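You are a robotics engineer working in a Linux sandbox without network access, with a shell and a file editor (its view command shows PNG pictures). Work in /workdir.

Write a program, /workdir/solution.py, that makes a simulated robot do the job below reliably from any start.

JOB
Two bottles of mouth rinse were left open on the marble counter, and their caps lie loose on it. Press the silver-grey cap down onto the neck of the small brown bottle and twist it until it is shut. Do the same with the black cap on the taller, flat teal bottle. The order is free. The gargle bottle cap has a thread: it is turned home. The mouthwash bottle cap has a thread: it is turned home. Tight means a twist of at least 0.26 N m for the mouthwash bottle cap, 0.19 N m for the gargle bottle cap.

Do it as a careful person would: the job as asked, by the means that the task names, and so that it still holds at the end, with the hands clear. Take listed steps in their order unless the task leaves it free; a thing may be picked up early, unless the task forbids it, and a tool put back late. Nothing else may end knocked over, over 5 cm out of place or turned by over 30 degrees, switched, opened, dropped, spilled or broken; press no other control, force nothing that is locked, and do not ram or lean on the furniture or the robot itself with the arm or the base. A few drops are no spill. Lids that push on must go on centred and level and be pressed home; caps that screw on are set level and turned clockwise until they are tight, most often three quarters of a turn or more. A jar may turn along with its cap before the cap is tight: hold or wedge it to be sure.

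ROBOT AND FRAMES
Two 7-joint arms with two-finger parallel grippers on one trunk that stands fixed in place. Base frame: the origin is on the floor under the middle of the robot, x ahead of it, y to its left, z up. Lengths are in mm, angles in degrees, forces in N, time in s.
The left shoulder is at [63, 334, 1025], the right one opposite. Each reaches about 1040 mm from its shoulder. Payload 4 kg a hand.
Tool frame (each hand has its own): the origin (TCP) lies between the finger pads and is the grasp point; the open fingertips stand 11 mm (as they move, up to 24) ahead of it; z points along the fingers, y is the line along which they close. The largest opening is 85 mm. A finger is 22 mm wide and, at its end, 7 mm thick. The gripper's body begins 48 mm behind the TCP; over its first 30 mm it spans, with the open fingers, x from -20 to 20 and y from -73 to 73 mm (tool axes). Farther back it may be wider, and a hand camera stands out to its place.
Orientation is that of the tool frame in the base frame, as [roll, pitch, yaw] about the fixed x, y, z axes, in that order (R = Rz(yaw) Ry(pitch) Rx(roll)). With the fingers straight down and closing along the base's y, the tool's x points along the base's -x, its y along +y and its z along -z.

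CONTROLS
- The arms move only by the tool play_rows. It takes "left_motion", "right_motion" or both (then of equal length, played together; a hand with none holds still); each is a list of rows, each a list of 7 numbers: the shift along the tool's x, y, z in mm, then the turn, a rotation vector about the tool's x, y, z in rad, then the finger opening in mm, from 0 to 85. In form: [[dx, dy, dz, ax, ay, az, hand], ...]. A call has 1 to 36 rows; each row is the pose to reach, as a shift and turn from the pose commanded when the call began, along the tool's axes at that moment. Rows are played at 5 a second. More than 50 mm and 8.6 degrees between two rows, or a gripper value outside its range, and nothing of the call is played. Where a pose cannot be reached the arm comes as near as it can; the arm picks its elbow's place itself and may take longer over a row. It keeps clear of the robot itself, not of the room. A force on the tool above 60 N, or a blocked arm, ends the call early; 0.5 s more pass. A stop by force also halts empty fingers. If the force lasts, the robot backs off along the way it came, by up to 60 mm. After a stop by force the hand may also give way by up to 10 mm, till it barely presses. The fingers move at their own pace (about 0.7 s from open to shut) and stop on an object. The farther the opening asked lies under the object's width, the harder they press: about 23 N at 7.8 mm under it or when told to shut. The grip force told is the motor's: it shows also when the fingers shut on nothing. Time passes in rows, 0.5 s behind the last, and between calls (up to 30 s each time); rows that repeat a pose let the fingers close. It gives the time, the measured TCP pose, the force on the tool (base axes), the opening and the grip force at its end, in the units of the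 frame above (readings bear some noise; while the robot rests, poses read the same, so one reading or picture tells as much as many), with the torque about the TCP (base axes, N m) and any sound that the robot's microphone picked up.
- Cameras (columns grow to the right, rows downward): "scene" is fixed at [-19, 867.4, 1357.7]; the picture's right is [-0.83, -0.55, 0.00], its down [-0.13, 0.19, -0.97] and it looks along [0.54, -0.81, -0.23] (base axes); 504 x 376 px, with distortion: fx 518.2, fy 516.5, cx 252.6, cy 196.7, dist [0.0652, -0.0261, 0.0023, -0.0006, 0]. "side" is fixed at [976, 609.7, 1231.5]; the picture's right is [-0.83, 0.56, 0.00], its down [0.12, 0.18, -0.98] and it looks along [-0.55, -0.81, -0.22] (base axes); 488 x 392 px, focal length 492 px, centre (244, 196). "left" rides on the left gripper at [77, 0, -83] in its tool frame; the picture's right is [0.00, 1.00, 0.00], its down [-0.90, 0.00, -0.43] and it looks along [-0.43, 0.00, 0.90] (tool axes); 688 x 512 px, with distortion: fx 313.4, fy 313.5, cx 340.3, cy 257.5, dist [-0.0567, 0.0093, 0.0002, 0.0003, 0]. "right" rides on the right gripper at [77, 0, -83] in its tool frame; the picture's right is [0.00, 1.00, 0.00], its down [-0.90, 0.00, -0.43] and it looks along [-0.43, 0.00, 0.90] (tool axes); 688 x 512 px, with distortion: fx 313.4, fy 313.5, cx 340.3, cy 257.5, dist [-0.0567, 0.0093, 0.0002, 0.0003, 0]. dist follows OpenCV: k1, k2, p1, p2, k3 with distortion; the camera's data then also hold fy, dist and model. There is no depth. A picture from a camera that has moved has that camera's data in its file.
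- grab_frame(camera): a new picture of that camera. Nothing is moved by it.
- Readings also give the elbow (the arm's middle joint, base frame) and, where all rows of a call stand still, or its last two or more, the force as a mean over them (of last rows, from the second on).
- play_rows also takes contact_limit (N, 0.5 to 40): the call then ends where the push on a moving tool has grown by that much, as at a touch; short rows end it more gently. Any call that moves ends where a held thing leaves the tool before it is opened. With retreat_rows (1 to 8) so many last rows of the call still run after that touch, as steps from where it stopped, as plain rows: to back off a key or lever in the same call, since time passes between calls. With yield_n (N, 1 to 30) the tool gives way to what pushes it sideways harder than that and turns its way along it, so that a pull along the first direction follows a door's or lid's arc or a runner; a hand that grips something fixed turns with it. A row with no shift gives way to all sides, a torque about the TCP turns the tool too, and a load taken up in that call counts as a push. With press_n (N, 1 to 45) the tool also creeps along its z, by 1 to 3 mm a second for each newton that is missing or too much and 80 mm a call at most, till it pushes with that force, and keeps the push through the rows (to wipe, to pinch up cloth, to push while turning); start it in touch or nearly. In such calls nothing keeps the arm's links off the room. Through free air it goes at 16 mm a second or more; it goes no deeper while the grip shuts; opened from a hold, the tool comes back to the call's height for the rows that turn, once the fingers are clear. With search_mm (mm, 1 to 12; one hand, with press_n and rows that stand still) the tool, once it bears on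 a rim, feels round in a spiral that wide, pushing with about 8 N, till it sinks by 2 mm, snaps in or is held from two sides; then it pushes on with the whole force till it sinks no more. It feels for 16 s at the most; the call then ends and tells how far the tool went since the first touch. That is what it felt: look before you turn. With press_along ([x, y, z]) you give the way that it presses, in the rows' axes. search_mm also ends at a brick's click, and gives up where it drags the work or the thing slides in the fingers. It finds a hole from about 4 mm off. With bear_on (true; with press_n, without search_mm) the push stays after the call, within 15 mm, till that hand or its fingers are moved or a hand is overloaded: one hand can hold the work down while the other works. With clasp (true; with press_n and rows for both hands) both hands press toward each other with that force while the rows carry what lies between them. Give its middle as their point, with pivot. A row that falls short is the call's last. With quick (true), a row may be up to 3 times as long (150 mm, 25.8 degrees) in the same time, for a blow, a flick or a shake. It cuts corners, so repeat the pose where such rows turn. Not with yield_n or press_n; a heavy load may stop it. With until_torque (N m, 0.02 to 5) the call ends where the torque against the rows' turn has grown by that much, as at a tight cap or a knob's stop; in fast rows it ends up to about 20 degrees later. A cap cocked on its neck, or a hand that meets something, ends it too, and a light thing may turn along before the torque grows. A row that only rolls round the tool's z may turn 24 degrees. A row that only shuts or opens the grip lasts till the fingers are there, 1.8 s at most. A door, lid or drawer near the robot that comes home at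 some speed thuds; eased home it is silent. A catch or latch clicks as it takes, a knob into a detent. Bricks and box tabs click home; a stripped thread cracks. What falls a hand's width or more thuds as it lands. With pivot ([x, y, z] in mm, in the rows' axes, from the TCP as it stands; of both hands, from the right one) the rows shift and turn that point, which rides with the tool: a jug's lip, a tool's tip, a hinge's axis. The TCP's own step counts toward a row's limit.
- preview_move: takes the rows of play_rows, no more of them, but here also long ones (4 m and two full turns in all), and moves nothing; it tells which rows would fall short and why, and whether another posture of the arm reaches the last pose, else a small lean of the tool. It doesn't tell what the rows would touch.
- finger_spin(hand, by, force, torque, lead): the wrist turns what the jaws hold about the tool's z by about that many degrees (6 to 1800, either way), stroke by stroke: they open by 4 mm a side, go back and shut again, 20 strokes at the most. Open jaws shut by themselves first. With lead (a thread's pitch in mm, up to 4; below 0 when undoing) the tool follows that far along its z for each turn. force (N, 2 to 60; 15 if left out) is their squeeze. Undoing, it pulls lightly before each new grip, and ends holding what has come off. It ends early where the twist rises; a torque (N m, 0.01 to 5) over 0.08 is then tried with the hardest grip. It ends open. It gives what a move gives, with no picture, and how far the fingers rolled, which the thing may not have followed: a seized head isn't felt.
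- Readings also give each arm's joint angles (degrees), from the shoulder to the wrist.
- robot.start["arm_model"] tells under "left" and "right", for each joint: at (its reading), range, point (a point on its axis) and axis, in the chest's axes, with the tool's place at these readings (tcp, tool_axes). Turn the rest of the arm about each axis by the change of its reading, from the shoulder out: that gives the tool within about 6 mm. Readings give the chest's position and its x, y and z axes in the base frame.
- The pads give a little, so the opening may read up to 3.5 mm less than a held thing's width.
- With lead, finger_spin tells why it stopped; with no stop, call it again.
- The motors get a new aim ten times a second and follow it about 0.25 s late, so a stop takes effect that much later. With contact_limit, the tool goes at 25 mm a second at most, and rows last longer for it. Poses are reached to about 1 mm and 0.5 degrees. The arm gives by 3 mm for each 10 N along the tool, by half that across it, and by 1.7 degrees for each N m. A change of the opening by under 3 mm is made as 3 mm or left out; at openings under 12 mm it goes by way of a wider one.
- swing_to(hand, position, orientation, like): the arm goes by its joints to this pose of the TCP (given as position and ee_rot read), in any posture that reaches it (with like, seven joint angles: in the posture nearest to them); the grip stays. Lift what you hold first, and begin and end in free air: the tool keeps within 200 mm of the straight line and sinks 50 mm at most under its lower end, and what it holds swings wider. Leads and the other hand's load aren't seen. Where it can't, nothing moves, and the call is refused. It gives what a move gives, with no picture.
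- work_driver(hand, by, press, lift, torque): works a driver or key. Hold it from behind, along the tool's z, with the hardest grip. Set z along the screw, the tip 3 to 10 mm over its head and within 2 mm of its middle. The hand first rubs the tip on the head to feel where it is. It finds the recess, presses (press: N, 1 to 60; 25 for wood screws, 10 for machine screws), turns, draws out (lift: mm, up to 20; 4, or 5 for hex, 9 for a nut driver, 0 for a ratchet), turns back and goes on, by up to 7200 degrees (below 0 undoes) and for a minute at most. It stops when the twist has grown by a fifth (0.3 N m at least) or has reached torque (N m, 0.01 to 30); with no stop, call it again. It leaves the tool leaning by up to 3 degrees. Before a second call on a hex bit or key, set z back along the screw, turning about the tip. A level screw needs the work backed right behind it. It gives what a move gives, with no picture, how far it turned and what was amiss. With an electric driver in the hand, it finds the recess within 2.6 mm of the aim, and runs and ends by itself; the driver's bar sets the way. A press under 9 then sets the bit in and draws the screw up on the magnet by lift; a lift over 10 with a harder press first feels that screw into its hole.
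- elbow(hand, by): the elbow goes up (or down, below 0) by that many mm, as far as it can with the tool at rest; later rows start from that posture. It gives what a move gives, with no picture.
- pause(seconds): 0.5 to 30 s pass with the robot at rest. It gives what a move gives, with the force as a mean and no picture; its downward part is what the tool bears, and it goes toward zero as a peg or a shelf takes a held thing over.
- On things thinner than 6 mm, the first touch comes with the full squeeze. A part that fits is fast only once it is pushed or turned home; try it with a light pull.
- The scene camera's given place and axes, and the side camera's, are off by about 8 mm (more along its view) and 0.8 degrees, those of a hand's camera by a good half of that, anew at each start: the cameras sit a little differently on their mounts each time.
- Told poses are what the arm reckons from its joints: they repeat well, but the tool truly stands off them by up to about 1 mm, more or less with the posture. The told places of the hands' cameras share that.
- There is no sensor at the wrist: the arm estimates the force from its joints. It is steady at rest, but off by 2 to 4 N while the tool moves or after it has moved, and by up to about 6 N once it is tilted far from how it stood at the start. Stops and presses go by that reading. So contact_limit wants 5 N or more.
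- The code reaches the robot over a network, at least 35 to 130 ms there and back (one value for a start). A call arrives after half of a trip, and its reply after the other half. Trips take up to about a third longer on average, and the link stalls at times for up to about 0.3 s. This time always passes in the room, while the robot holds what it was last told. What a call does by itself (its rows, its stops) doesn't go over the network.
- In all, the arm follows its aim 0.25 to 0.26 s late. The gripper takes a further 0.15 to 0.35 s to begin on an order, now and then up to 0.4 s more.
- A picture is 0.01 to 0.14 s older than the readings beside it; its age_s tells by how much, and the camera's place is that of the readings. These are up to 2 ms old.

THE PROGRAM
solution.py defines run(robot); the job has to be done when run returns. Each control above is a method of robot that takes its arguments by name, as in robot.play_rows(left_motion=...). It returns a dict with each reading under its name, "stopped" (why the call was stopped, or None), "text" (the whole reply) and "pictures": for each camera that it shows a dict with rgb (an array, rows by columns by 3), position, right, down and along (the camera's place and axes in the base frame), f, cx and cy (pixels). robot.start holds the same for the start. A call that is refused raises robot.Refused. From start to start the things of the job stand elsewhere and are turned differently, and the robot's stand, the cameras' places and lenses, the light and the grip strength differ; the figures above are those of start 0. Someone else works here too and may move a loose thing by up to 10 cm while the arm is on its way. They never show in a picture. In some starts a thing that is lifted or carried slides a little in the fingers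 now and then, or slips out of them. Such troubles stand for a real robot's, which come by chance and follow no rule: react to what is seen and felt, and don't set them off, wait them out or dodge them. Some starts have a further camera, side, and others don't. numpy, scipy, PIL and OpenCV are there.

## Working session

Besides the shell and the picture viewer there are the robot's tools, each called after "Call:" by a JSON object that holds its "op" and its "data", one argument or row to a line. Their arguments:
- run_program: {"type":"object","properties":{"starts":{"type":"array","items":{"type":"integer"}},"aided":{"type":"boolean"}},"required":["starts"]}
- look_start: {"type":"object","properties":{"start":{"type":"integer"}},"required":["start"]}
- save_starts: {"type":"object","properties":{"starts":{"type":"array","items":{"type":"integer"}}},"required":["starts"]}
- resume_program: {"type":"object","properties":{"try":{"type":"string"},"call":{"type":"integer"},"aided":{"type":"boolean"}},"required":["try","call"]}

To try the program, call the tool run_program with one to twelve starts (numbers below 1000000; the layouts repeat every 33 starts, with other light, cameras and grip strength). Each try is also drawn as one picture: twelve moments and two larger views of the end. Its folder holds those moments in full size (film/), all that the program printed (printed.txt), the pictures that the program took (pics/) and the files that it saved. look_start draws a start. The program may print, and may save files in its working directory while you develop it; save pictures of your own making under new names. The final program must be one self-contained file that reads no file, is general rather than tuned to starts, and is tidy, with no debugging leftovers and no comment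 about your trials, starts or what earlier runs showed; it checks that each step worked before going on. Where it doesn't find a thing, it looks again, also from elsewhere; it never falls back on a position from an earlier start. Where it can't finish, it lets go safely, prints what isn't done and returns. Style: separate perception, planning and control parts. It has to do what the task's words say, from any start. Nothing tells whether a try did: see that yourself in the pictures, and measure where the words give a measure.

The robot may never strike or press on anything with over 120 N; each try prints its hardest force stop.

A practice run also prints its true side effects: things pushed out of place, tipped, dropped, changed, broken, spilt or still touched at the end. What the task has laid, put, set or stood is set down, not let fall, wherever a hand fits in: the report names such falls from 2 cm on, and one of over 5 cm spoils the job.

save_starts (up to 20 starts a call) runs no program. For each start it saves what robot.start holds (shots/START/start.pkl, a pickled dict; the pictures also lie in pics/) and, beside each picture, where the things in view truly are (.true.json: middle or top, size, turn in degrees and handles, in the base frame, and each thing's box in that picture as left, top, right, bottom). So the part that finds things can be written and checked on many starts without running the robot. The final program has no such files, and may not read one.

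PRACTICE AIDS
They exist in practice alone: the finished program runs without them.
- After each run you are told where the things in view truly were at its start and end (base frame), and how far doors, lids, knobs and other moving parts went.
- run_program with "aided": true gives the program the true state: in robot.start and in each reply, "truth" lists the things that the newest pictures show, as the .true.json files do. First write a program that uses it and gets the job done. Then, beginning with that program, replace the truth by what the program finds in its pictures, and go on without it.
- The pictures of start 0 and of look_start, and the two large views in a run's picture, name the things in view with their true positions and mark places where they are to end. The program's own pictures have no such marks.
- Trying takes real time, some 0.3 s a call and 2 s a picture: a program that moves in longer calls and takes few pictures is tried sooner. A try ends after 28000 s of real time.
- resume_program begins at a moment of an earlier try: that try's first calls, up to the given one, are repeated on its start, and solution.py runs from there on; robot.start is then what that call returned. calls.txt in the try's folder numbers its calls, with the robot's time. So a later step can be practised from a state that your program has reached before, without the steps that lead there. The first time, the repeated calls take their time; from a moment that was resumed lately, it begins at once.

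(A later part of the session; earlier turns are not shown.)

```bash
cd /workdir && cat src/20_perception.py
```

```text
# ======================================================================================
# Perception: the hand cameras' true mounts, the counter, the things and the clutter
# ======================================================================================


def blur(image, sigma):
    return cv2.GaussianBlur(image, (0, 0), sigma)


def lookup(image, pixels):
    """The image's values at pixels, which may have any leading shape."""
    flat = np.ascontiguousarray(pixels, dtype=np.float32).reshape(-1, 2)
    padded = np.vstack([flat, np.zeros((-len(flat) % 1024, 2), np.float32)]).reshape(-1, 1024, 2)
    values = cv2.remap(image, padded, None, cv2.INTER_LINEAR, borderMode=cv2.BORDER_CONSTANT)
    return values.reshape(-1, *image.shape[2:])[:len(flat)].reshape(*pixels.shape[:-1], *image.shape[2:])


def ramp(values, zero, one):
    return np.clip((values - zero) / (one - zero), 0, 1)


def grid_of(*ticks):
    return np.stack(np.meshgrid(*ticks, indexing="ij"), axis=-1)


class Camera:
    """A lens at a place; the columns of `axes` are the picture's right, down and along."""

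    def __init__(self, picture, position, axes):
        self.position, self.axes = position, axes
        self.focal = np.array([picture["f"], picture.get("fy", picture["f"])], dtype=float)
        self.centre = np.array([picture["cx"], picture["cy"]], dtype=float)
        self.distortion = np.array(picture.get("dist", np.zeros(5)), dtype=float)

    def flatten(self, points):
        """Points on the plane one unit ahead of the lens, kept within a wide cone."""
        local = (points - self.position) @ self.axes
        return np.clip(local[..., :2] / np.maximum(local[..., 2:], 1e-3), -2.5, 2.5)

    def project(self, points):
        flat = self.flatten(points)
        x, y = flat[..., 0], flat[..., 1]
        k1, k2, p1, p2, k3 = self.distortion
        r2 = np.minimum(x * x + y * y, 2.6)
        radial = 1 + r2 * (k1 + r2 * (k2 + r2 * k3))
        bent = np.stack([x * radial + 2 * p1 * x * y + p2 * (r2 + 2 * x * x),
                         y * radial + 2 * p2 * x * y + p1 * (r2 + 2 * y * y)], axis=-1)
        return bent * self.focal + self.centre

    def bearings(self, pixels):
        """Unit rays through pixels, in the camera's axes."""
        flat = ((pixels - self.centre) / self.focal).reshape(-1, 1, 2)
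        flat = cv2.undistortPoints(flat, np.eye(3), self.distortion).reshape(-1, 2)
        return unit(np.column_stack([flat, np.ones(len(flat))]))


class View:
    """A picture from a hand, with the tool's place and the fingers' opening at that time."""

    def __init__(self, hand, picture, position, axes, opening):
        self.hand, self.picture, self.opening = hand, picture, opening
        self.tool_position, self.tool_axes = position, axes
        self.rgb = np.asarray(picture["rgb"], dtype=np.float32)
        told = Rotation.from_matrix(np.column_stack([picture[key] for key in ("right", "down", "along")]))
        self.told_mount = axes.T @ (np.asarray(picture["position"]) - position), axes.T @ told.as_matrix()
        self.mount(*self.told_mount)

    def mount(self, position, axes):
        """Places the camera by its mount, given in the tool frame."""
        self.camera = Camera(self.picture, self.tool_position + self.tool_axes @ position, self.tool_axes @ axes)
        self.open_sight = np.ones(self.rgb.shape[:2], np.float32)
        for low, high in hand_boxes(round(min(self.opening, WIDE_OPEN)))[:7]:
            corners = grid_of(*np.linspace(low, high, 5).T) @ self.tool_axes.T + self.tool_position
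            self.cover(self.open_sight, corners, 3)

    def cover(self, mask, points, border):
        """Clears a mask where a convex thing shows, with a border in pixels."""
        points = points.reshape(-1, 3)
        points = points[(points - self.camera.position) @ self.camera.axes[:, 2] > 5]
        if len(points):
            hull = cv2.convexHull(np.round(self.camera.project(points)).astype(np.int32))
            cv2.fillConvexPoly(mask, hull, 0)
            cv2.polylines(mask, [hull], True, 0, 2 * border + 1)

    def sees(self, points):
        return lookup(self.open_sight, self.camera.project(points)) > 0.99

    def balance(self, white):
        """Sets up brightness and tint relative to the counter's colour, and the edge slopes."""
        logs = np.log((blur(self.rgb, 0.8) + 8) / (white + 8))
        self.bright = np.exp(logs.mean(axis=2))
        self.red, self.blue = logs[..., 0] - logs[..., 1], logs[..., 2] - logs[..., 1]
        self.shades = np.dstack([self.bright, 1.5 * self.bright * self.red, 1.5 * self.bright * self.blue])
        self._slopes = {}

    def slopes(self, sigma):
        if sigma not in self._slopes:
            smooth = blur(self.shades, sigma)
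            self._slopes[sigma] = [cv2.Sobel(smooth, cv2.CV_32F, *order, scale=np.hypot(sigma, 1.0) / 8)
                                   for order in ((1, 0), (0, 1))]
        return self._slopes[sigma]

    def steps(self, points, normals, sigma):
        """How sharply the colour changes across an outline, at each of its points."""
        pixels = self.camera.project(points)
        across, down = (lookup(slope, pixels) for slope in self.slopes(sigma))
        return np.linalg.norm(across * normals[:, :1] + down * normals[:, 1:], axis=-1)


# ---- calibration ----

def pad_edges():
    """Points on the edges of the open finger pads (tool frame), and the ways to their dark sides."""
    lines = [((-11, 42.5, -20), (-11, 42.5, 5), (1, 0, 0), 12),
             ((-6, 42.5, 11), (6, 42.5, 11), (0, 0, -1), 6),
             ((11, 43.8, -23), (11, 43.8, 4), (0, -1, 0), 12),
             ((10.3, 43.4, 9.6), (10.3, 47.5, 9.6), (0, 0, -1), 6)]
    points, alongs, darks = (np.vstack(part) for part in zip(*[
        (np.linspace(a, b, count), np.tile(np.subtract(b, a), (count, 1)), np.tile(dark, (count, 1)))
        for a, b, dark, count in lines]))
    return [np.vstack([part, part * (1, -1, 1)]) for part in (points, alongs, darks)]


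def find_pad_edges(views):
    """Where one hand's pictures show the pads' edges: tool points, pixels and edge normals."""
    view = views[0]
    camera = Camera(view.picture, *view.told_mount)
    grey = np.mean([v.rgb.mean(axis=2) for v in views], axis=0)
    points, alongs, darks = pad_edges()
    tangents = unit(camera.project(points + 0.05 * alongs) - camera.project(points))
    normals = tangents[:, ::-1] * (1, -1)
    normals *= np.sign(((camera.project(points) - camera.project(points + darks)) * normals).sum(axis=1))[:, None]

    def rise(image, pixels, reach):
        return lookup(image, pixels + reach * normals) - lookup(image, pixels - reach * normals)

    shift = np.zeros(3)
    for span, sigma in ((18.0, 3.0), (3.0, 1.2), (0.7, 0.7)):
        shifts = shift + grid_of(*[np.linspace(-span, span, 19)] * 3).reshape(-1, 3) @ camera.axes.T
        rises = rise(blur(np.log(grey + 8), sigma), camera.project(points + shifts[:, None]), sigma)
        shift = shifts[np.minimum(rises, 0.6).sum(axis=1).argmax()]
    offsets = np.linspace(-2.5, 2.5, 51)[:, None, None]
    pixels = camera.project(points + shift) + offsets * normals
    best = rise(blur(grey, 0.7), pixels, 0.7).argmax(axis=0)
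    return points, pixels[best, np.arange(len(points))], normals


def match_features(views):
    """Pairs of rays to the same spot, as (first view, second view, rays in the one, in the other)."""
    sift, found = cv2.SIFT_create(2000, contrastThreshold=0.012), []
    for view in views:
        grey = cv2.createCLAHE(2.0, (4, 4)).apply(blur(view.rgb.mean(axis=2), 0.7).astype(np.uint8))
        keys, marks = sift.detectAndCompute(grey, cv2.erode(view.open_sight, np.ones((41, 41))).astype(np.uint8))
        found.append((view.camera.bearings(np.array([key.pt for key in keys])), marks))
    pairs = []
    for a, b in itertools.combinations(range(len(views)), 2):
        matches = [(best.queryIdx, best.trainIdx)
                   for best, second in cv2.BFMatcher().knnMatch(found[a][1], found[b][1], 2)
                   if best.distance < 0.8 * second.distance]
        if matches:
            first, second = np.transpose(matches)
            pairs.append((views[a], views[b], found[a][0][first], found[b][0][second]))
    return pairs


def ray_misses(a, b, rays_a, rays_b):
    """By how many pixels pairs of rays from two cameras fail to meet."""
    rays_a, rays_b, base = rays_a @ a.axes.T, rays_b @ b.axes.T, unit(b.position - a.position)
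    spread_ = np.hypot(*(np.linalg.norm(np.cross(base, rays), axis=1) for rays in (rays_a, rays_b)))
    return a.focal[0] * (np.cross(rays_a, rays_b) @ base) / spread_


def calibrate(views):
    """The cameras' true mounts, from the finger pads and from spots that several pictures share,
    and the points in the room that these spots are."""
    by_hand = {hand: [view for view in views if view.hand == hand] for hand in HANDS}
    pads = {hand: find_pad_edges(by_hand[hand]) for hand in HANDS}
    pairs = []
    for a, b, rays_a, rays_b in match_features(views):
        near = np.abs(ray_misses(a.camera, b.camera, rays_a, rays_b)) < 14
        pairs.append((a, b, rays_a[near], rays_b[near]))

    def mounts_of(errors):
        return {hand: (by_hand[hand][0].told_mount[0] + error[:3],
                       by_hand[hand][0].told_mount[1] @ Rotation.from_rotvec(error[3:], degrees=True).as_matrix())
                for hand, error in zip(HANDS, errors.reshape(2, 6))}

    def misses(errors):
        mounts = mounts_of(errors)
        cameras = {view: Camera(view.picture, view.tool_position + view.tool_axes @ mounts[view.hand][0],
                                view.tool_axes @ mounts[view.hand][1]) for view in views}
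        parts = [ray_misses(cameras[a], cameras[b], *rays) for a, b, *rays in pairs]
        for hand, (points, pixels, normals) in pads.items():
            shown = Camera(by_hand[hand][0].picture, *mounts[hand]).project(points)
            parts.append(np.tile(((shown - pixels) * normals).sum(axis=1), 2))
        return np.concatenate([*parts, errors * np.tile([0.03] * 3 + [0.4] * 3, 2)])

    errors = np.zeros(12)
    for scale in (10.0, 2.0, 0.5):
        errors = optimize.least_squares(misses, errors, loss="cauchy", f_scale=scale).x
    mounts = mounts_of(errors)
    for view in views:
        view.mount(*mounts[view.hand])
    spots = []
    for a, b, rays_a, rays_b in pairs:
        met = np.abs(ray_misses(a.camera, b.camera, rays_a, rays_b)) < 1
        rays_a, rays_b = rays_a[met] @ a.camera.axes.T, rays_b[met] @ b.camera.axes.T
        normal = np.cross(rays_a, rays_b)
        depths = (np.cross(b.camera.position - a.camera.position, rays_b) * normal).sum(1) / (normal ** 2).sum(1)
        spots.append((a.camera.position + depths[:, None] * rays_a)[np.linalg.norm(normal, axis=1) > 0.25])
    return mounts, np.vstack(spots)


# ---- the counter ----

def find_counter(views, spots):
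    """The height of the counter's top and the x of its front edge."""
    heights = spots[(spots[:, 2] > 600) & (spots[:, 2] < 1050), 2]
    if len(heights) < 40:
        raise Trouble("the counter doesn't show")
    top = heights[(np.abs(heights[:, None] - heights) < 2.5).sum(axis=1).argmax()]
    top = np.median(heights[np.abs(heights - top) < 4])
    xs = np.arange(380.0, 720.0, 2.0)
    plane = grid_of(xs, np.arange(-300.0, 301.0, 10.0), [top])[:, :, 0]
    rises = np.zeros(len(xs))
    for view in views:
        grey = blur(np.log(view.rgb.mean(axis=2) + 8), 1.0)
        ahead, behind = (plane + (side, 0, 0) for side in (4, -4))
        rise = lookup(grey, view.camera.project(ahead)) - lookup(grey, view.camera.project(behind))
        rises += (np.clip(rise, -0.3, 0.3) * view.sees(ahead) * view.sees(behind)).sum(axis=1)
    return float(top), float(xs[ndimage.gaussian_filter1d(rises, 1.5).argmax()])


def counter_colour(views, top, edge):
    plane = grid_of(edge + np.arange(15.0, 300.0, 8.0), np.arange(-280.0, 281.0, 8.0), [top]).reshape(-1, 3)
    return np.median(np.vstack([lookup(view.rgb, view.camera.project(plane[view.sees(plane)]))
                                for view in views]), axis=0)
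```

```bash
cd /workdir && cat src/30_planning.py
```

```text
# ======================================================================================
# Planning: which hand takes what from where, and along which paths
# ======================================================================================

MARGINS = (14.0, 5.0)      # room kept around the hand: the first that can be had
ROOMY = 35.0               # more room than this is no better
CARRY_LIFT = 8.0
CAP_OPENING = 62.0
CAP_GRIP_HEIGHT, CAP_GRIP_LEAD = 12.0, 14.0
CAP_BELOW_TCP = CAP_GRIP_HEIGHT + CAP_GRIP_LEAD
HOVER_GAP = 7.0
# Ways to take a thing, as (pitch, height of the grip, how far its axis lies ahead of the TCP).
CAP_WAYS = [(pitch, CAP_GRIP_HEIGHT, CAP_GRIP_LEAD) for pitch in (90.0, 72.0, 55.0)]
BOTTLE_WAYS = {GARGLE: [(20.0, 60.0, 6.0), (40.0, 66.0, 10.0), (55.0, 68.0, 16.0)],
               MOUTHWASH: [(15.0, 140.0, 10.0), (32.0, 140.0, 16.0), (45.0, 142.0, 20.0)]}
TWISTS = (0.0, -8.0, 8.0, -15.0, 15.0, -21.0, 21.0)    # the jaws square a flat bottle up


def rest_pose(hand):
    return make_pose((500.0, 320.0 * SIDE[hand], 1180.0), 0.0, 50.0)


def start_pose(hand, pitch):
    """Where a reach begins: a level hand needs its wrist bent the other way than at rest."""
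    if pitch > 45.0:
        return rest_pose(hand)
    return make_pose((620.0, 270.0 * SIDE[hand], 1170.0), -15.0 * SIDE[hand], 10.0)


def survey_poses(hand):
    side = SIDE[hand]
    return [make_pose((540, 150 * side, 1135), -10 * side, 40),
            make_pose((640, 110 * side, 1150), 0, 65),
            make_pose((660, 290 * side, 1150), -60 * side, 50)]


def arm_span(hand, poses):
    """From the shoulder to the wrist."""
    return poses[..., :3] - WRIST_TO_TCP * tool_axes(poses)[..., 2] - SHOULDER[hand]


def in_reach(hand, poses):
    """Whether the arm has these poses within its length and its wrist's range, elbow up."""
    span = arm_span(hand, poses)
    length, outward = np.linalg.norm(span, axis=-1, keepdims=True), unit(span)
    cosine = np.clip((length ** 2 + FOREARM ** 2 - UPPER_ARM ** 2) / (2 * length * FOREARM), -1, 1)
    forearm = outward * cosine - unit(UP - outward * outward[..., 2:]) * np.sqrt(1 - cosine ** 2)
    bend = np.degrees(np.arccos(np.clip((forearm * tool_axes(poses)[..., 2]).sum(-1), -1, 1)))
    twist = np.abs(poses[..., 3] - bearing(span))
    return (length[..., 0] > 270) & (length[..., 0] < 724) & (bend < 113) & (twist < 160)


def sample(path, step=15.0):
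    """Poses along a path, so that no part of the hand moves much more than a step between two."""
    poses = [path[0][None]]
    for a, b in zip(path, path[1:]):
        travel = np.linalg.norm((b - a)[:3]) + 3.0 * np.linalg.norm((b - a)[3:])
        poses.append(np.linspace(a, b, int(travel / step) + 2)[1:])
    return np.vstack(poses)


def path_length(path):
    return sum(np.linalg.norm((b - a) * (1, 1, 1, 2, 2)) for a, b in zip(path, path[1:]))


class Space:
    """The room that one hand has. It may come close to the thing `near`; `load` is what it
    carries, as points in the tool frame; `partner` is the other hand's pose and opening."""

    def __init__(self, world, hand, opening, near=None, load=None, partner=None):
        self.world, self.hand, self.near, self.partner = world, hand, near, partner
        self.own = len(hand_points(opening))
        self.points = hand_points(opening) if load is None else np.vstack([hand_points(opening), load])

    def room(self, poses):
        """The least gap around the hand for each pose; below zero where the pose won't do."""
        gaps = np.full(len(poses), -1.0)
        reached = np.flatnonzero(in_reach(self.hand, poses))
        for part in np.array_split(reached, len(reached) // 100 + 1) if len(reached) else ():
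            gaps[part] = self.gaps(poses[part])
        return gaps

    def along(self, path):
        poses = sample(path)
        if not in_reach(self.hand, poses).all():
            return -1.0
        coarse = self.gaps(poses[::4]).min()
        return coarse if coarse < min(MARGINS) else self.gaps(poses).min()

    def placed(self, poses):
        return self.points @ np.swapaxes(tool_axes(poses), 1, 2) + poses[:, None, :3]

    def gaps(self, poses):
        points = self.placed(poses)
        own = points[:, :self.own]
        gaps = np.minimum(self.world.clutter.distance(points).min(axis=1), ROOMY)
        fouled = ((own[..., 0] > self.world.edge - 10) & (own[..., 2] < self.world.top + 2.5)).any(axis=1)
        for shape, thing in self.world.things.items():
            if shape == self.near:
                fouled |= thing.distance(own).min(axis=1) < 2.5
            else:
                gaps = np.minimum(gaps, thing.distance(points).min(axis=1))
        if self.partner is not None:
            pose, opening = self.partner
            local = (points - pose[:3]) @ tool_axes(pose)
            lows, highs = np.swapaxes(hand_boxes(opening), 0, 1)
            close = ((local > lows.min(0) - ROOMY) & (local < highs.max(0) + ROOMY)).all(axis=-1)
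            outside = np.maximum(np.maximum(lows - local[close][:, None], local[close][:, None] - highs), 0)
            np.minimum.at(gaps, np.nonzero(close)[0], np.linalg.norm(outside, axis=-1).min(axis=1) + 6.0)
        return np.where(fouled, -1.0, gaps)


@dataclass(frozen=True, eq=False)
class Grasp:
    """A way to take a thing: the path runs from the start pose over `above` and the stand-off
    to the grip. `twist` is the turn that the closing jaws give to a flat bottle."""
    hand: str
    thing: Thing
    opening: float
    path: list
    twist: float = 0.0
    cost: float = 0.0

    @property
    def grip(self):
        return self.path[-1]

    @property
    def load(self):
        held = replace(self.thing, yaw=self.thing.yaw + self.twist)
        return (held.points() - self.grip[:3]) @ tool_axes(self.grip)

    def pose_at(self, foot, heading):
        """The hand's pose with the held thing standing on `foot`."""
        offset = Rotation.from_euler("z", heading - self.grip[3], degrees=True).apply(
            self.grip[:3] - self.thing.foot)
        return make_pose(foot + offset, heading, self.grip[4])

    def thing_at(self, pose):
        """The held thing, with the hand at this pose."""
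        turn = pose[3] - self.grip[3]
        offset = Rotation.from_euler("z", turn, degrees=True).apply(self.thing.foot - self.grip[:3])
        return Thing(self.thing.shape, pose[:3] + offset, self.thing.yaw + self.twist + turn)

    def carrying(self, world, partner=None):
        shape = self.thing.shape
        return Space(world.without(shape), self.hand, shape.width, load=self.load, partner=partner)


def grip_pose(thing, heading, pitch, height, lead):
    """The pose that has the thing's axis, at this height, `lead` ahead of the TCP."""
    pose = make_pose(thing.foot + height * UP, heading, pitch)
    return shifted(pose, -lead * tool_axes(pose)[:, 2])


def way_down(space, pose, margin):
    """A free path from the start pose to this one, from above, or None."""
    start = start_pose(space.hand, pose[4])
    homeward = level(bearing(SHOULDER[space.hand] - pose[:3]))
    for pull, height in itertools.product((0, 60, 120, 180), (290, 220, 150)):
        above = shifted(pose, pull * homeward + max(space.world.top + height - pose[2], 0) * UP)
        if space.along([above, pose]) >= margin and space.along([start, above]) >= margin:
            return [start, above, pose]
    return None


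def way_in(space, grip, margin):
    """A free path from the start pose over a stand-off to a grip pose, with its room, or None."""
    back = -tool_axes(grip)[:, 2]
    offs = [(45, 0)] if space.near in CAPS else [(85, 10), (55, 60), (10, 115)]
    for behind, over in offs:
        stand_off = shifted(grip, behind * back + over * UP)
        room = space.along([stand_off, grip])
        path = room >= margin and way_down(space, stand_off, min(room, margin + 8))
        if path:
            return [*path, grip], room
    return None


def way_out(space, pose, between_fingers):
    """A path back to the start pose, as free as can be had."""
    for margin in (*MARGINS, 0.0):
        if between_fingers:
            path = (way_in(space, pose, margin) or [None])[0]
        else:
            path = way_down(space, pose, margin)
        if path:
            return path[::-1]
    back = shifted(pose, -(30.0 if between_fingers else 0.0) * tool_axes(pose)[:, 2])
    homeward = level(bearing(SHOULDER[space.hand] - pose[:3]))
    above = shifted(back, 90 * homeward * (pose[4] > 60) + max(space.world.top + 270 - back[2], 0) * UP)
    return [pose, back, above, start_pose(space.hand, pose[4])]


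def grasps(world, hand, shape, ways, margin, partner=None, facing=None):
    """Grasps of a thing, best first. `ways` lists (pitch, grip height, lead); `facing` is the
    heading liked best, by default the one straight out from the shoulder."""
    thing = world.things[shape]
    outward = bearing(thing.foot - SHOULDER[hand])
    if shape.is_flat:
        headings = [(wrap(thing.yaw + end + twist), twist) for end in (0, 180) for twist in TWISTS]
    else:
        headings = [(outward + turn, 0.0) for turn in range(-120, 121, 10)]
    opening = CAP_OPENING if shape in CAPS else WIDE_OPEN
    space = Space(world, hand, opening, near=shape, partner=partner)
    options = [(grip_pose(thing, heading, *way), twist, 6.0 * rank)
               for rank, way in enumerate(ways) for heading, twist in headings]
    rooms = space.room(np.array([pose for pose, _, _ in options]))
    liked = outward if facing is None else facing
    costs = [0.15 * abs(pose[3] - liked) + 0.6 * abs(twist) + extra - room
             for (pose, twist, extra), room in zip(options, rooms)]
    for index in np.argsort(costs)[:12]:
        found = way_in(space, options[index][0], margin) if rooms[index] >= margin else None
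        if found:
            path, room = found
            yield Grasp(hand, thing, opening, path, options[index][1],
                        costs[index] + rooms[index] - room)


def carry_path(world, grasp, start, end, margin, detours=True):
    """A low path over the counter for a held thing, between two poses that have it standing."""
    space = grasp.carrying(world)
    for lift in (CARRY_LIFT, CAP_HEIGHT + margin + 2):
        a, b = shifted(start, lift * UP), shifted(end, lift * UP)
        if space.along([a, b]) >= margin:
            return [a, b]
        if not detours:
            return None
        vias = np.array([make_pose(a[:3] + reach * level(turn), heading, a[4])
                         for reach in (40, 80, 130, 190) for turn in np.arange(0.0, 360.0, 22.5)
                         for heading in {a[3], (a[3] + b[3]) / 2, b[3]}])
        vias = vias[[grasp.thing_at(via).foot[0] > world.edge + 30 for via in vias]]
        vias = vias[space.room(vias) >= margin]
        for via in sorted(vias, key=lambda via: path_length([a, via, b]))[:40]:
            if space.along([a, via]) >= margin and space.along([via, b]) >= margin:
                return [a, via, b]
    return None


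def hover_pose(bottle, heading):
    """Where the capping hand has the cap just over the neck."""
    return make_pose(bottle.foot + (bottle.shape.height + HOVER_GAP + CAP_BELOW_TCP) * UP, heading, 90.0)


def can_pick(hand, cap):
    pick = grip_pose(cap, 0.0, 90.0, CAP_GRIP_HEIGHT, CAP_GRIP_LEAD)
    return in_reach(hand, shifted(pick, 45 * UP))


def plan_fetch(world, job, holder, hold, margin):
    """The capping hand's grasp of the cap and its path to the held bottle's neck, or None.
    It arrives with its fingers to the left and right of the cap as the holder's camera sees it."""
    capper, partner = OTHER[holder], (hold, job.bottle.width)
    hover = hover_pose(world.things[job.bottle], hold[3])
    closing_in = Space(world.without(job.cap), capper, job.cap.width, job.bottle, partner=partner)
    for grasp in itertools.islice(grasps(world, capper, job.cap, CAP_WAYS[:1], margin, partner, hold[3]), 2):
        space = grasp.carrying(world, partner)
        lifted = shifted(grasp.grip, 12 * UP)
        vias = np.array([make_pose(hover[:3] + reach * level(turn), heading, 90.0)
                         for reach in (70, 100, 130) for turn in np.arange(0.0, 360.0, 20.0)
                         for heading in (hover[3], lifted[3])])
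        vias = vias[vias[:, 0] > world.edge + 15]
        vias = vias[space.room(vias) >= margin]
        for via in sorted(vias, key=lambda via: path_length([lifted, via, hover]))[:16]:
            if space.along([lifted, via]) >= margin and closing_in.along([via, hover]) >= margin:
                return grasp, [lifted, via, hover]
    return None


def stations(world, job, grasp, margin):
    """Poses in which this grasp holds the bottle where the other hand can cap it, with costs."""
    capper = OTHER[grasp.hand]
    rest = world.without(job.bottle).without(job.cap)
    turning = Space(rest, capper, CAP_OPENING)
    found = []
    for inset, y in itertools.product((36, 46, 58, 75, 100), np.arange(-260.0, 261.0, 20.0)):
        bottle = Thing(job.bottle, np.array([world.edge + inset, y, world.top]))
        hover = hover_pose(bottle, 0.0)
        if not in_reach(capper, hover):
            continue
        sweep = np.array([shifted(hover_pose(bottle, turn), -25 * UP) for turn in range(-150, 151, 30)])
        room = turning.gaps(sweep).min()
        if room < margin:
            continue
        strain = max(np.linalg.norm(arm_span(capper, hover)) - 695, 0)
        for heading in -SIDE[grasp.hand] * np.arange(-10.0, 91.0, 10.0):
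            pose = grasp.pose_at(bottle.foot, heading)
            if grasp.thing_at(pose).points()[:, 0].min() > world.edge + 5:
                found.append((pose, 0.1 * path_length([grasp.grip, pose]) + 0.6 * max(70 - inset, 0)
                              + 0.5 * strain - 0.5 * room))
    if not found:
        return []
    rooms = grasp.carrying(world).room(np.array([pose for pose, _ in found]))
    ranked = [(pose, cost - room) for (pose, cost), room in zip(found, rooms) if room >= margin]
    return [pose for pose, _ in sorted(ranked, key=lambda station: station[1])]


@dataclass(frozen=True, eq=False)
class Move:
    """Take a thing with `grasp` and carry it along `path`; the hand ends at `end`."""
    grasp: Grasp
    path: list
    end: np.ndarray


def spread(poses, count, apart=25.0):
    """The first poses of a list that aren't much like an earlier one."""
    chosen = []
    for pose in poses:
        if len(chosen) < count and all(path_length([pose, other]) >= apart for other in chosen):
            chosen.append(pose)
    return chosen


def plan_hold(world, job, holder, margin):
    """How this hand brings the bottle to a station. If the world has the cap in it, the other
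    hand must be able to fetch that, too."""
    cap = world.things.get(job.cap)
    if cap and not can_pick(OTHER[holder], cap):
        return None
    for grasp in itertools.islice(grasps(world, holder, job.bottle, job.holds, margin), 2):
        options = [hold for hold in stations(world, job, grasp, margin)
                   if not cap or grasp.thing_at(hold).distance(cap.foot) > 55]
        blocked = []
        for hold in spread(options, 12):
            if cap and not plan_fetch(world.with_thing(grasp.thing_at(hold)), job, holder, hold, margin):
                continue
            path = carry_path(world, grasp, grasp.grip, hold, margin, detours=False)
            if path:
                return Move(grasp, path, hold)
            blocked.append(hold)
        for hold in blocked[:4]:
            path = carry_path(world, grasp, grasp.grip, hold, margin)
            if path:
                return Move(grasp, path, hold)
    return None


def plan_shift(world, shape, places, margin, headings, accept=None):
    """How one hand takes a thing to one of these places (the earlier the better) and leaves it
    there. `headings` gives a grasp's possible headings at the end; `accept` judges the result."""
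    for way in CAP_WAYS if shape in CAPS else BOTTLE_WAYS[shape]:
        options = [grasp for hand in HANDS
                   for grasp in itertools.islice(grasps(world, hand, shape, [way], margin), 3)]
        for grasp in sorted(options, key=lambda grasp: grasp.cost):
            ends = np.array([grasp.pose_at(place, heading) for place in places for heading in headings(grasp)])
            ends = ends[Space(world.without(shape), grasp.hand, grasp.opening, load=grasp.load).room(ends) >= margin]
            for end in spread(ends, 4, apart=45.0 if accept else 8.0):
                after = world.with_thing(grasp.thing_at(end))
                can_leave = way_in(Space(after, grasp.hand, grasp.opening, near=shape), end, margin)
                path = can_leave and carry_path(world, grasp, grasp.grip, end, margin)
                if path and (accept is None or accept(after)):
                    return Move(grasp, path, end)
    return None


def free_places(world, shape, insets, apart):
    """Places near the counter's edge and away from the other things, the nearest first."""
    places = [np.array([world.edge + inset, y, world.top])
              for inset in insets for y in np.arange(-330.0, 331.0, 30.0)]
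    places = [place for place in places if world.clutter.distance(place + 15 * UP) > 50 and all(
        other.distance(place) > apart for other in world.without(shape).things.values())]
    return sorted(places, key=lambda place: np.linalg.norm(place - world.things[shape].foot))


def plan_cap_shift(world, job, hold, margin):
    """How the cap gets to where it is out of this hold's way, and can be fetched during it."""
    holder, cap = hold.grasp.hand, world.things[job.cap]
    swept = hold.grasp.carrying(world).placed(sample([*hold.grasp.path[2:], *hold.path], 30.0))
    held = hold.grasp.thing_at(hold.end)
    places = [place for place in free_places(world, job.cap, (45, 65, 90, 120), 65)
              if can_pick(OTHER[holder], replace(cap, foot=place + (12, 0, 0)))
              and replace(cap, foot=place).distance(swept).min() > 2 * margin
              and held.distance(place) > 85]
    return places and plan_shift(
        world, job.cap, places, margin, lambda grasp: (grasp.grip[3], -30.0 * SIDE[grasp.hand]),
        lambda after: plan_fetch(after.with_thing(held), job, holder, hold.end, margin))


def plan_job(world, job):
    """The next move for a bottle that is still open, and whether it is the one for capping.
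    Otherwise it puts the cap or the bottle where capping becomes possible."""
    cap, bare = world.things[job.cap], world.without(job.cap)
    capper = min(HANDS, key=lambda hand: np.linalg.norm(cap.foot - SHOULDER[hand]))
    holder = OTHER[capper]
    for margin in MARGINS:
        move = plan_hold(world, job, holder, margin) or plan_hold(world, job, capper, margin)
        if move:
            return move, True
        hold = plan_hold(bare, job, holder, margin)
        move = hold and plan_cap_shift(world, job, hold, margin)
        if move:
            return move, False
        here = world.things[job.bottle].foot
        places = [place for place in free_places(world, job.bottle, (90, 125, 160), 80)
                  if not hold or np.linalg.norm(place - here) > 50]
        move = places and plan_shift(
            world, job.bottle, places, margin, lambda grasp: (-10.0 * SIDE[holder], -30.0 * SIDE[grasp.hand]),
            lambda after: plan_hold(after.without(job.cap), job, holder, margin))
        if move:
            return move, False
    raise Trouble(f"there is no room to take the {job.bottle.name} and its cap")


def plan_return(world, home):
    """The move that takes a bottle back to where it stood, or right next to that."""
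    for margin, (reach, slack) in itertools.product(MARGINS, ((0, 0), (12, 10), (28, 18))):
        places = [home.foot] + [home.foot + reach * level(turn) for turn in np.arange(0.0, 360.0, 45.0) if reach]

        def headings(grasp):
            heading = grasp.grip[3] + wrap(home.yaw - grasp.thing.yaw - grasp.twist)
            return sorted({heading, heading - slack, heading + slack}, key=lambda h: abs(h - heading))

        move = plan_shift(world, home.shape, places, margin, headings)
        if move:
            return move
    raise Trouble(f"there is no room to put the {home.shape.name} back")
```

```bash
cd /workdir && cat src/40_control.py src/50_job.py
```

```text
# ======================================================================================
# Control: the arms, the fingers and the cameras
# ======================================================================================

TRAVEL, CAREFUL, GENTLE = 170.0, 90.0, 55.0      # mean speeds in mm/s
ROWS_PER_SECOND, MAX_ROWS = 5, 36
TOUCH, BUMP = 10.0, 14.0                         # contact limits in N


class Arm:
    """One arm with its hand. `readings` is shared by both arms and kept up to date by each."""

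    def __init__(self, robot, hand, readings):
        self.robot, self.hand, self.readings = robot, hand, readings
        self.opening = WIDE_OPEN
        self.heading = 0.0

    def read(self, name):
        return np.array(self.readings[f"{self.hand}_{name}"], dtype=float)

    @property
    def position(self):
        return self.read("position")

    @property
    def axes(self):
        return Rotation.from_euler("xyz", self.read("ee_rot"), degrees=True).as_matrix()

    @property
    def pose(self):
        _, y, z = self.axes.T
        heading = self.heading + wrap(bearing(np.cross(UP, y)) - self.heading)
        return make_pose(self.position, heading, np.degrees(np.arctan2(-z[2], z @ level(heading))))

    @property
    def width(self):
        return float(self.read("gripper_width"))

    def call(self, control, **arguments):
        try:
            reply = getattr(self.robot, control)(**arguments)
        except self.robot.Refused as refusal:
            raise Trouble(f"the {self.hand} arm refused a move: {refusal}") from refusal
        self.readings.update(reply)
        return reply

    def play(self, steps, **options):
        """Plays rows, given as shift and turn in the tool's axes; the fingers keep their order."""
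        rows = [[*map(float, step), float(self.opening)] for step in steps]
        return self.call("play_rows", **{f"{self.hand}_motion": rows}, **options)

    def swing(self, pose):
        """Goes by the joints, through free air, into the posture that has the elbow up."""
        angles = Rotation.from_matrix(tool_axes(pose)).as_euler("xyz", degrees=True)
        wrist_bend = 50.0 if pose[4] > 45.0 else -45.0
        self.call("swing_to", hand=self.hand, position=pose[:3].tolist(), orientation=angles.tolist(),
                  like=[0.0, 10.0, 0.0, 100.0, 0.0, wrist_bend, 0.0])
        self.heading = pose[3]
        self.expect(pose)

    def steer(self, pose, speed=GENTLE, **options):
        """Moves straight to a pose, easing in and out. Returns why it stopped early, or None."""
        start, position, axes = self.pose, self.position, self.axes
        change = pose - start
        seconds = max(np.linalg.norm(change[:3]) / speed, np.linalg.norm(change[3:]) / min(0.3 * speed, 25.0))
        count = int(np.ceil(seconds * ROWS_PER_SECOND)) + 1
        if count > MAX_ROWS:
            return self.steer(start + change / 2, speed, **options) or self.steer(pose, speed, **options)
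        shares = np.arange(1, count + 1) / count
        poses = start + (shares ** 2 * (3 - 2 * shares))[:, None] * change
        turns = Rotation.from_matrix(axes.T @ tool_axes(poses)).as_rotvec()
        reply = self.play(np.hstack([(poses[:, :3] - position) @ axes, turns]), **options)
        self.heading = (start[3] + pose[3]) / 2
        return reply["stopped"]

    def move(self, pose, speed=GENTLE, **options):
        stopped = self.steer(pose, speed, **options)
        if stopped:
            raise Trouble(f"the {self.hand} hand was stopped: {stopped}")
        self.expect(pose)

    def follow(self, path, speed):
        for pose in path:
            if path_length([self.pose, pose]) > 1.5:
                self.move(pose, speed)

    def expect(self, pose):
        miss = pose - self.pose
        if np.linalg.norm(miss[:3]) > 9.0 or np.linalg.norm(miss[3:]) > 4.0:
            raise Trouble(f"the {self.hand} hand fell short of its aim by {np.linalg.norm(miss[:3]):.0f} mm")

    def set_fingers(self, opening):
        self.opening = opening
        self.play([np.zeros(6)])

    def holds(self, shape):
        return self.opening < shape.width and shape.width - 5.0 < self.width < shape.width + 4.0

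    def grip(self, shape):
        self.set_fingers(0.0)
        if not self.holds(shape):
            self.play([np.zeros(6)] * 5)
        if not self.holds(shape):
            raise Trouble(f"the fingers shut to {self.width:.0f} mm, which isn't the {shape.name}")

    def picture(self):
        """A picture from the hand at rest, with the tool's position and axes."""
        self.call("pause", seconds=0.5)
        reply = self.robot.grab_frame(camera=self.hand)
        return reply["pictures"][self.hand], self.position, self.axes


# ======================================================================================
# The job
# ======================================================================================

SEAT_FORCE = 8.0
THREAD_LEAD = 3.0
TORQUE_RESERVE = 0.25      # the torque that the arm tells is noisy
ROUNDS = 14


class Worker:
    def __init__(self, robot):
        readings = dict(robot.start)
        self.arms = {hand: Arm(robot, hand, readings) for hand in HANDS}
        self.eyes = Eyes()
        self.world = None
        self.grasps = {}       # hand: its grasp, from the first move till it has withdrawn
        self.homes = {}        # bottle: where it stood when it was first lifted
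        self.shut = set()      # the jobs whose caps are on and tight

    # ---- looking ----

    def look(self, hand):
        return self.eyes.view(hand, *self.arms[hand].picture())

    def survey(self):
        views = []
        for hand, arm in self.arms.items():
            for pose in survey_poses(hand):
                arm.move(pose, TRAVEL)
                views.append(self.look(hand))
            arm.swing(rest_pose(hand))
        wanted = [job.bottle for job in JOBS] + [job.cap for job in JOBS if job not in self.shut]
        self.world = self.eyes.survey(views, wanted, self.world)

    def aim(self, grasp):
        """Looks at the thing again and returns the grasp, set right by what is seen."""
        seen = self.eyes.track(self.look(grasp.hand), grasp.thing)
        if seen is None:
            raise Trouble(f"the {grasp.thing.shape.name} isn't where it was")
        self.world = self.world.with_thing(seen)
        change = np.array([*(seen.foot - grasp.thing.foot), seen.yaw - grasp.thing.yaw, 0.0])
        return replace(grasp, thing=seen, path=[*grasp.path[:-1], grasp.grip + change])

    # ---- taking, carrying and leaving ----

    def take(self, grasp):
        arm = self.arms[grasp.hand]
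        start, above, stand_off, _ = grasp.path
        arm.swing(start)
        arm.set_fingers(grasp.opening)
        self.grasps[grasp.hand] = grasp
        arm.follow([above], TRAVEL)
        grasp = self.aim(grasp)
        arm.follow([stand_off], CAREFUL)
        for share in (0.5, 1.0):
            grasp = self.aim(grasp)
            arm.move(stand_off + share * (grasp.grip - stand_off), contact_limit=BUMP)
        grasp = self.grasps[grasp.hand] = self.aim(grasp)
        arm.follow([grasp.grip], GENTLE)
        arm.grip(grasp.thing.shape)
        if grasp.thing.shape not in CAPS:
            self.homes.setdefault(grasp.thing.shape, grasp.thing)
        return grasp

    def carry(self, grasp, path, end):
        arm, shape = self.arms[grasp.hand], grasp.thing.shape
        for pose in path:
            arm.move(pose, GENTLE)
            self.look(grasp.hand)
            if not arm.holds(shape):
                raise Trouble(f"the {shape.name} left the fingers")
        self.set_down(grasp)

    def set_down(self, grasp):
        """Lowers the held thing till it stands, and eases the fingers off it."""
        arm, shape = self.arms[grasp.hand], grasp.thing.shape
        pose = arm.pose
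        pose[2] = grasp.grip[2] - 0.5
        arm.steer(pose, 12.0, contact_limit=TOUCH)
        self.look(grasp.hand)
        arm.set_fingers(shape.width + 9.0)
        pose[2] = grasp.grip[2]
        arm.move(pose)
        self.world = self.world.with_thing(grasp.thing_at(pose))

    def withdraw(self, hand):
        """Sets down what the hand still holds, and takes it back to its rest."""
        arm, grasp = self.arms[hand], self.grasps.pop(hand, None)
        if grasp:
            shape = grasp.thing.shape
            if arm.holds(shape):
                self.set_down(grasp)
            arm.set_fingers(grasp.opening)
            other = self.arms[OTHER[hand]]
            space = Space(self.world, hand, grasp.opening, shape, partner=(other.pose, round(other.width)))
            thing = self.world.things.get(shape)
            between = thing is not None and thing.distance(arm.position) < 25.0
            path = way_out(space, arm.pose, between)
            arm.follow(path[1:2], GENTLE)
            arm.follow(path[2:], TRAVEL)
        arm.swing(rest_pose(hand))
        arm.set_fingers(WIDE_OPEN)

    def shift(self, move):
        grasp = self.take(move.grasp)
        self.carry(grasp, [shifted(grasp.grip, move.path[0][:3] - move.grasp.grip[:3]), *move.path[1:]], move.end)
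        return grasp

    # ---- capping ----

    def cap_bottle(self, job, move):
        holder, capper = move.grasp.hand, OTHER[move.grasp.hand]
        grasp = self.shift(move)
        standing = replace(grasp, thing=self.world.things[job.bottle], path=[self.arms[holder].pose])
        self.arms[holder].follow([self.aim(standing).grip], GENTLE)
        self.arms[holder].grip(job.bottle)
        bottle = self.eyes.find_neck(self.look(holder), self.world.things[job.bottle])
        self.world = self.world.with_thing(bottle)
        for margin in MARGINS:
            fetch = plan_fetch(self.world, job, holder, self.arms[holder].pose, margin)
            if fetch:
                break
        else:
            raise Trouble(f"there is no room to fetch the {job.cap.name}")
        cap_grasp, path = fetch
        cap_grasp = self.take(cap_grasp)
        for pose in [shifted(cap_grasp.grip, 12 * UP), *path[1:]]:
            self.arms[capper].move(pose, GENTLE)
            self.look(capper)
        self.screw_on(job, holder, bottle)
        self.shut.add(job)
        self.world = self.world.without(job.cap)
        self.withdraw(capper)
        self.carry(grasp, move.path[::-1], grasp.grip)
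        self.withdraw(holder)

    def centre_cap(self, job, holder, bottle):
        arm = self.arms[OTHER[holder]]
        target = bottle.foot + (bottle.shape.height + HOVER_GAP) * UP
        for _ in range(5):
            rim = self.eyes.find_rim(self.look(holder), job.cap, arm.position - CAP_BELOW_TCP * UP)
            if np.linalg.norm((target - rim)[:2]) < 1.2:
                return
            arm.move(shifted(arm.pose, target - rim))
        raise Trouble(f"the {job.cap.name} doesn't come to rest over the neck")

    def screw_on(self, job, holder, bottle):
        arm = self.arms[OTHER[holder]]
        self.centre_cap(job, holder, bottle)
        hover = arm.pose
        arm.play([np.zeros(6)] * 14, press_n=SEAT_FORCE)
        self.look(holder)
        arm.play([(0, 0, 0, 0, 0, np.radians(turn)) for turn in range(10, 101, 10)], press_n=SEAT_FORCE)
        self.look(holder)
        arm.play([(0, 0, -lift, 0, 0, 0) for lift in range(1, 13)], contact_limit=12.0)
        self.look(holder)
        arm.play([np.zeros(6)] * 6, press_n=4)
        arm.call("finger_spin", hand=arm.hand, by=540, force=20, torque=job.tight + TORQUE_RESERVE, lead=THREAD_LEAD)
        self.look(holder)
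        arm.set_fingers(CAP_OPENING)
        pose = arm.pose
        pose[2] = hover[2]
        arm.move(pose)

    # ---- the whole of it ----

    def step(self, job):
        if job not in self.shut:
            move, for_capping = plan_job(self.world, job)
            if for_capping:
                return self.cap_bottle(job, move)
        else:
            move = plan_return(self.world, self.homes[job.bottle])
        self.shift(move)
        self.withdraw(move.grasp.hand)

    def is_done(self, job):
        bottle, home = self.world.things.get(job.bottle), self.homes.get(job.bottle)
        return (job in self.shut and bottle is not None and np.linalg.norm(bottle.foot - home.foot) < 35.0
                and abs(wrap(bottle.yaw - home.yaw)) < 25.0)

    def work(self):
        for hand, arm in self.arms.items():
            arm.swing(rest_pose(hand))
        for _ in range(ROUNDS):
            try:
                self.survey()
                left = [job for job in JOBS if not self.is_done(job)]
                if not left:
                    return
                self.step(left[0])
            except Trouble as trouble:
                print(f"{trouble}; looking again")
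                for hand in list(self.grasps)[::-1]:
                    self.withdraw(hand)


def run(robot):
    Worker(robot).work()
```

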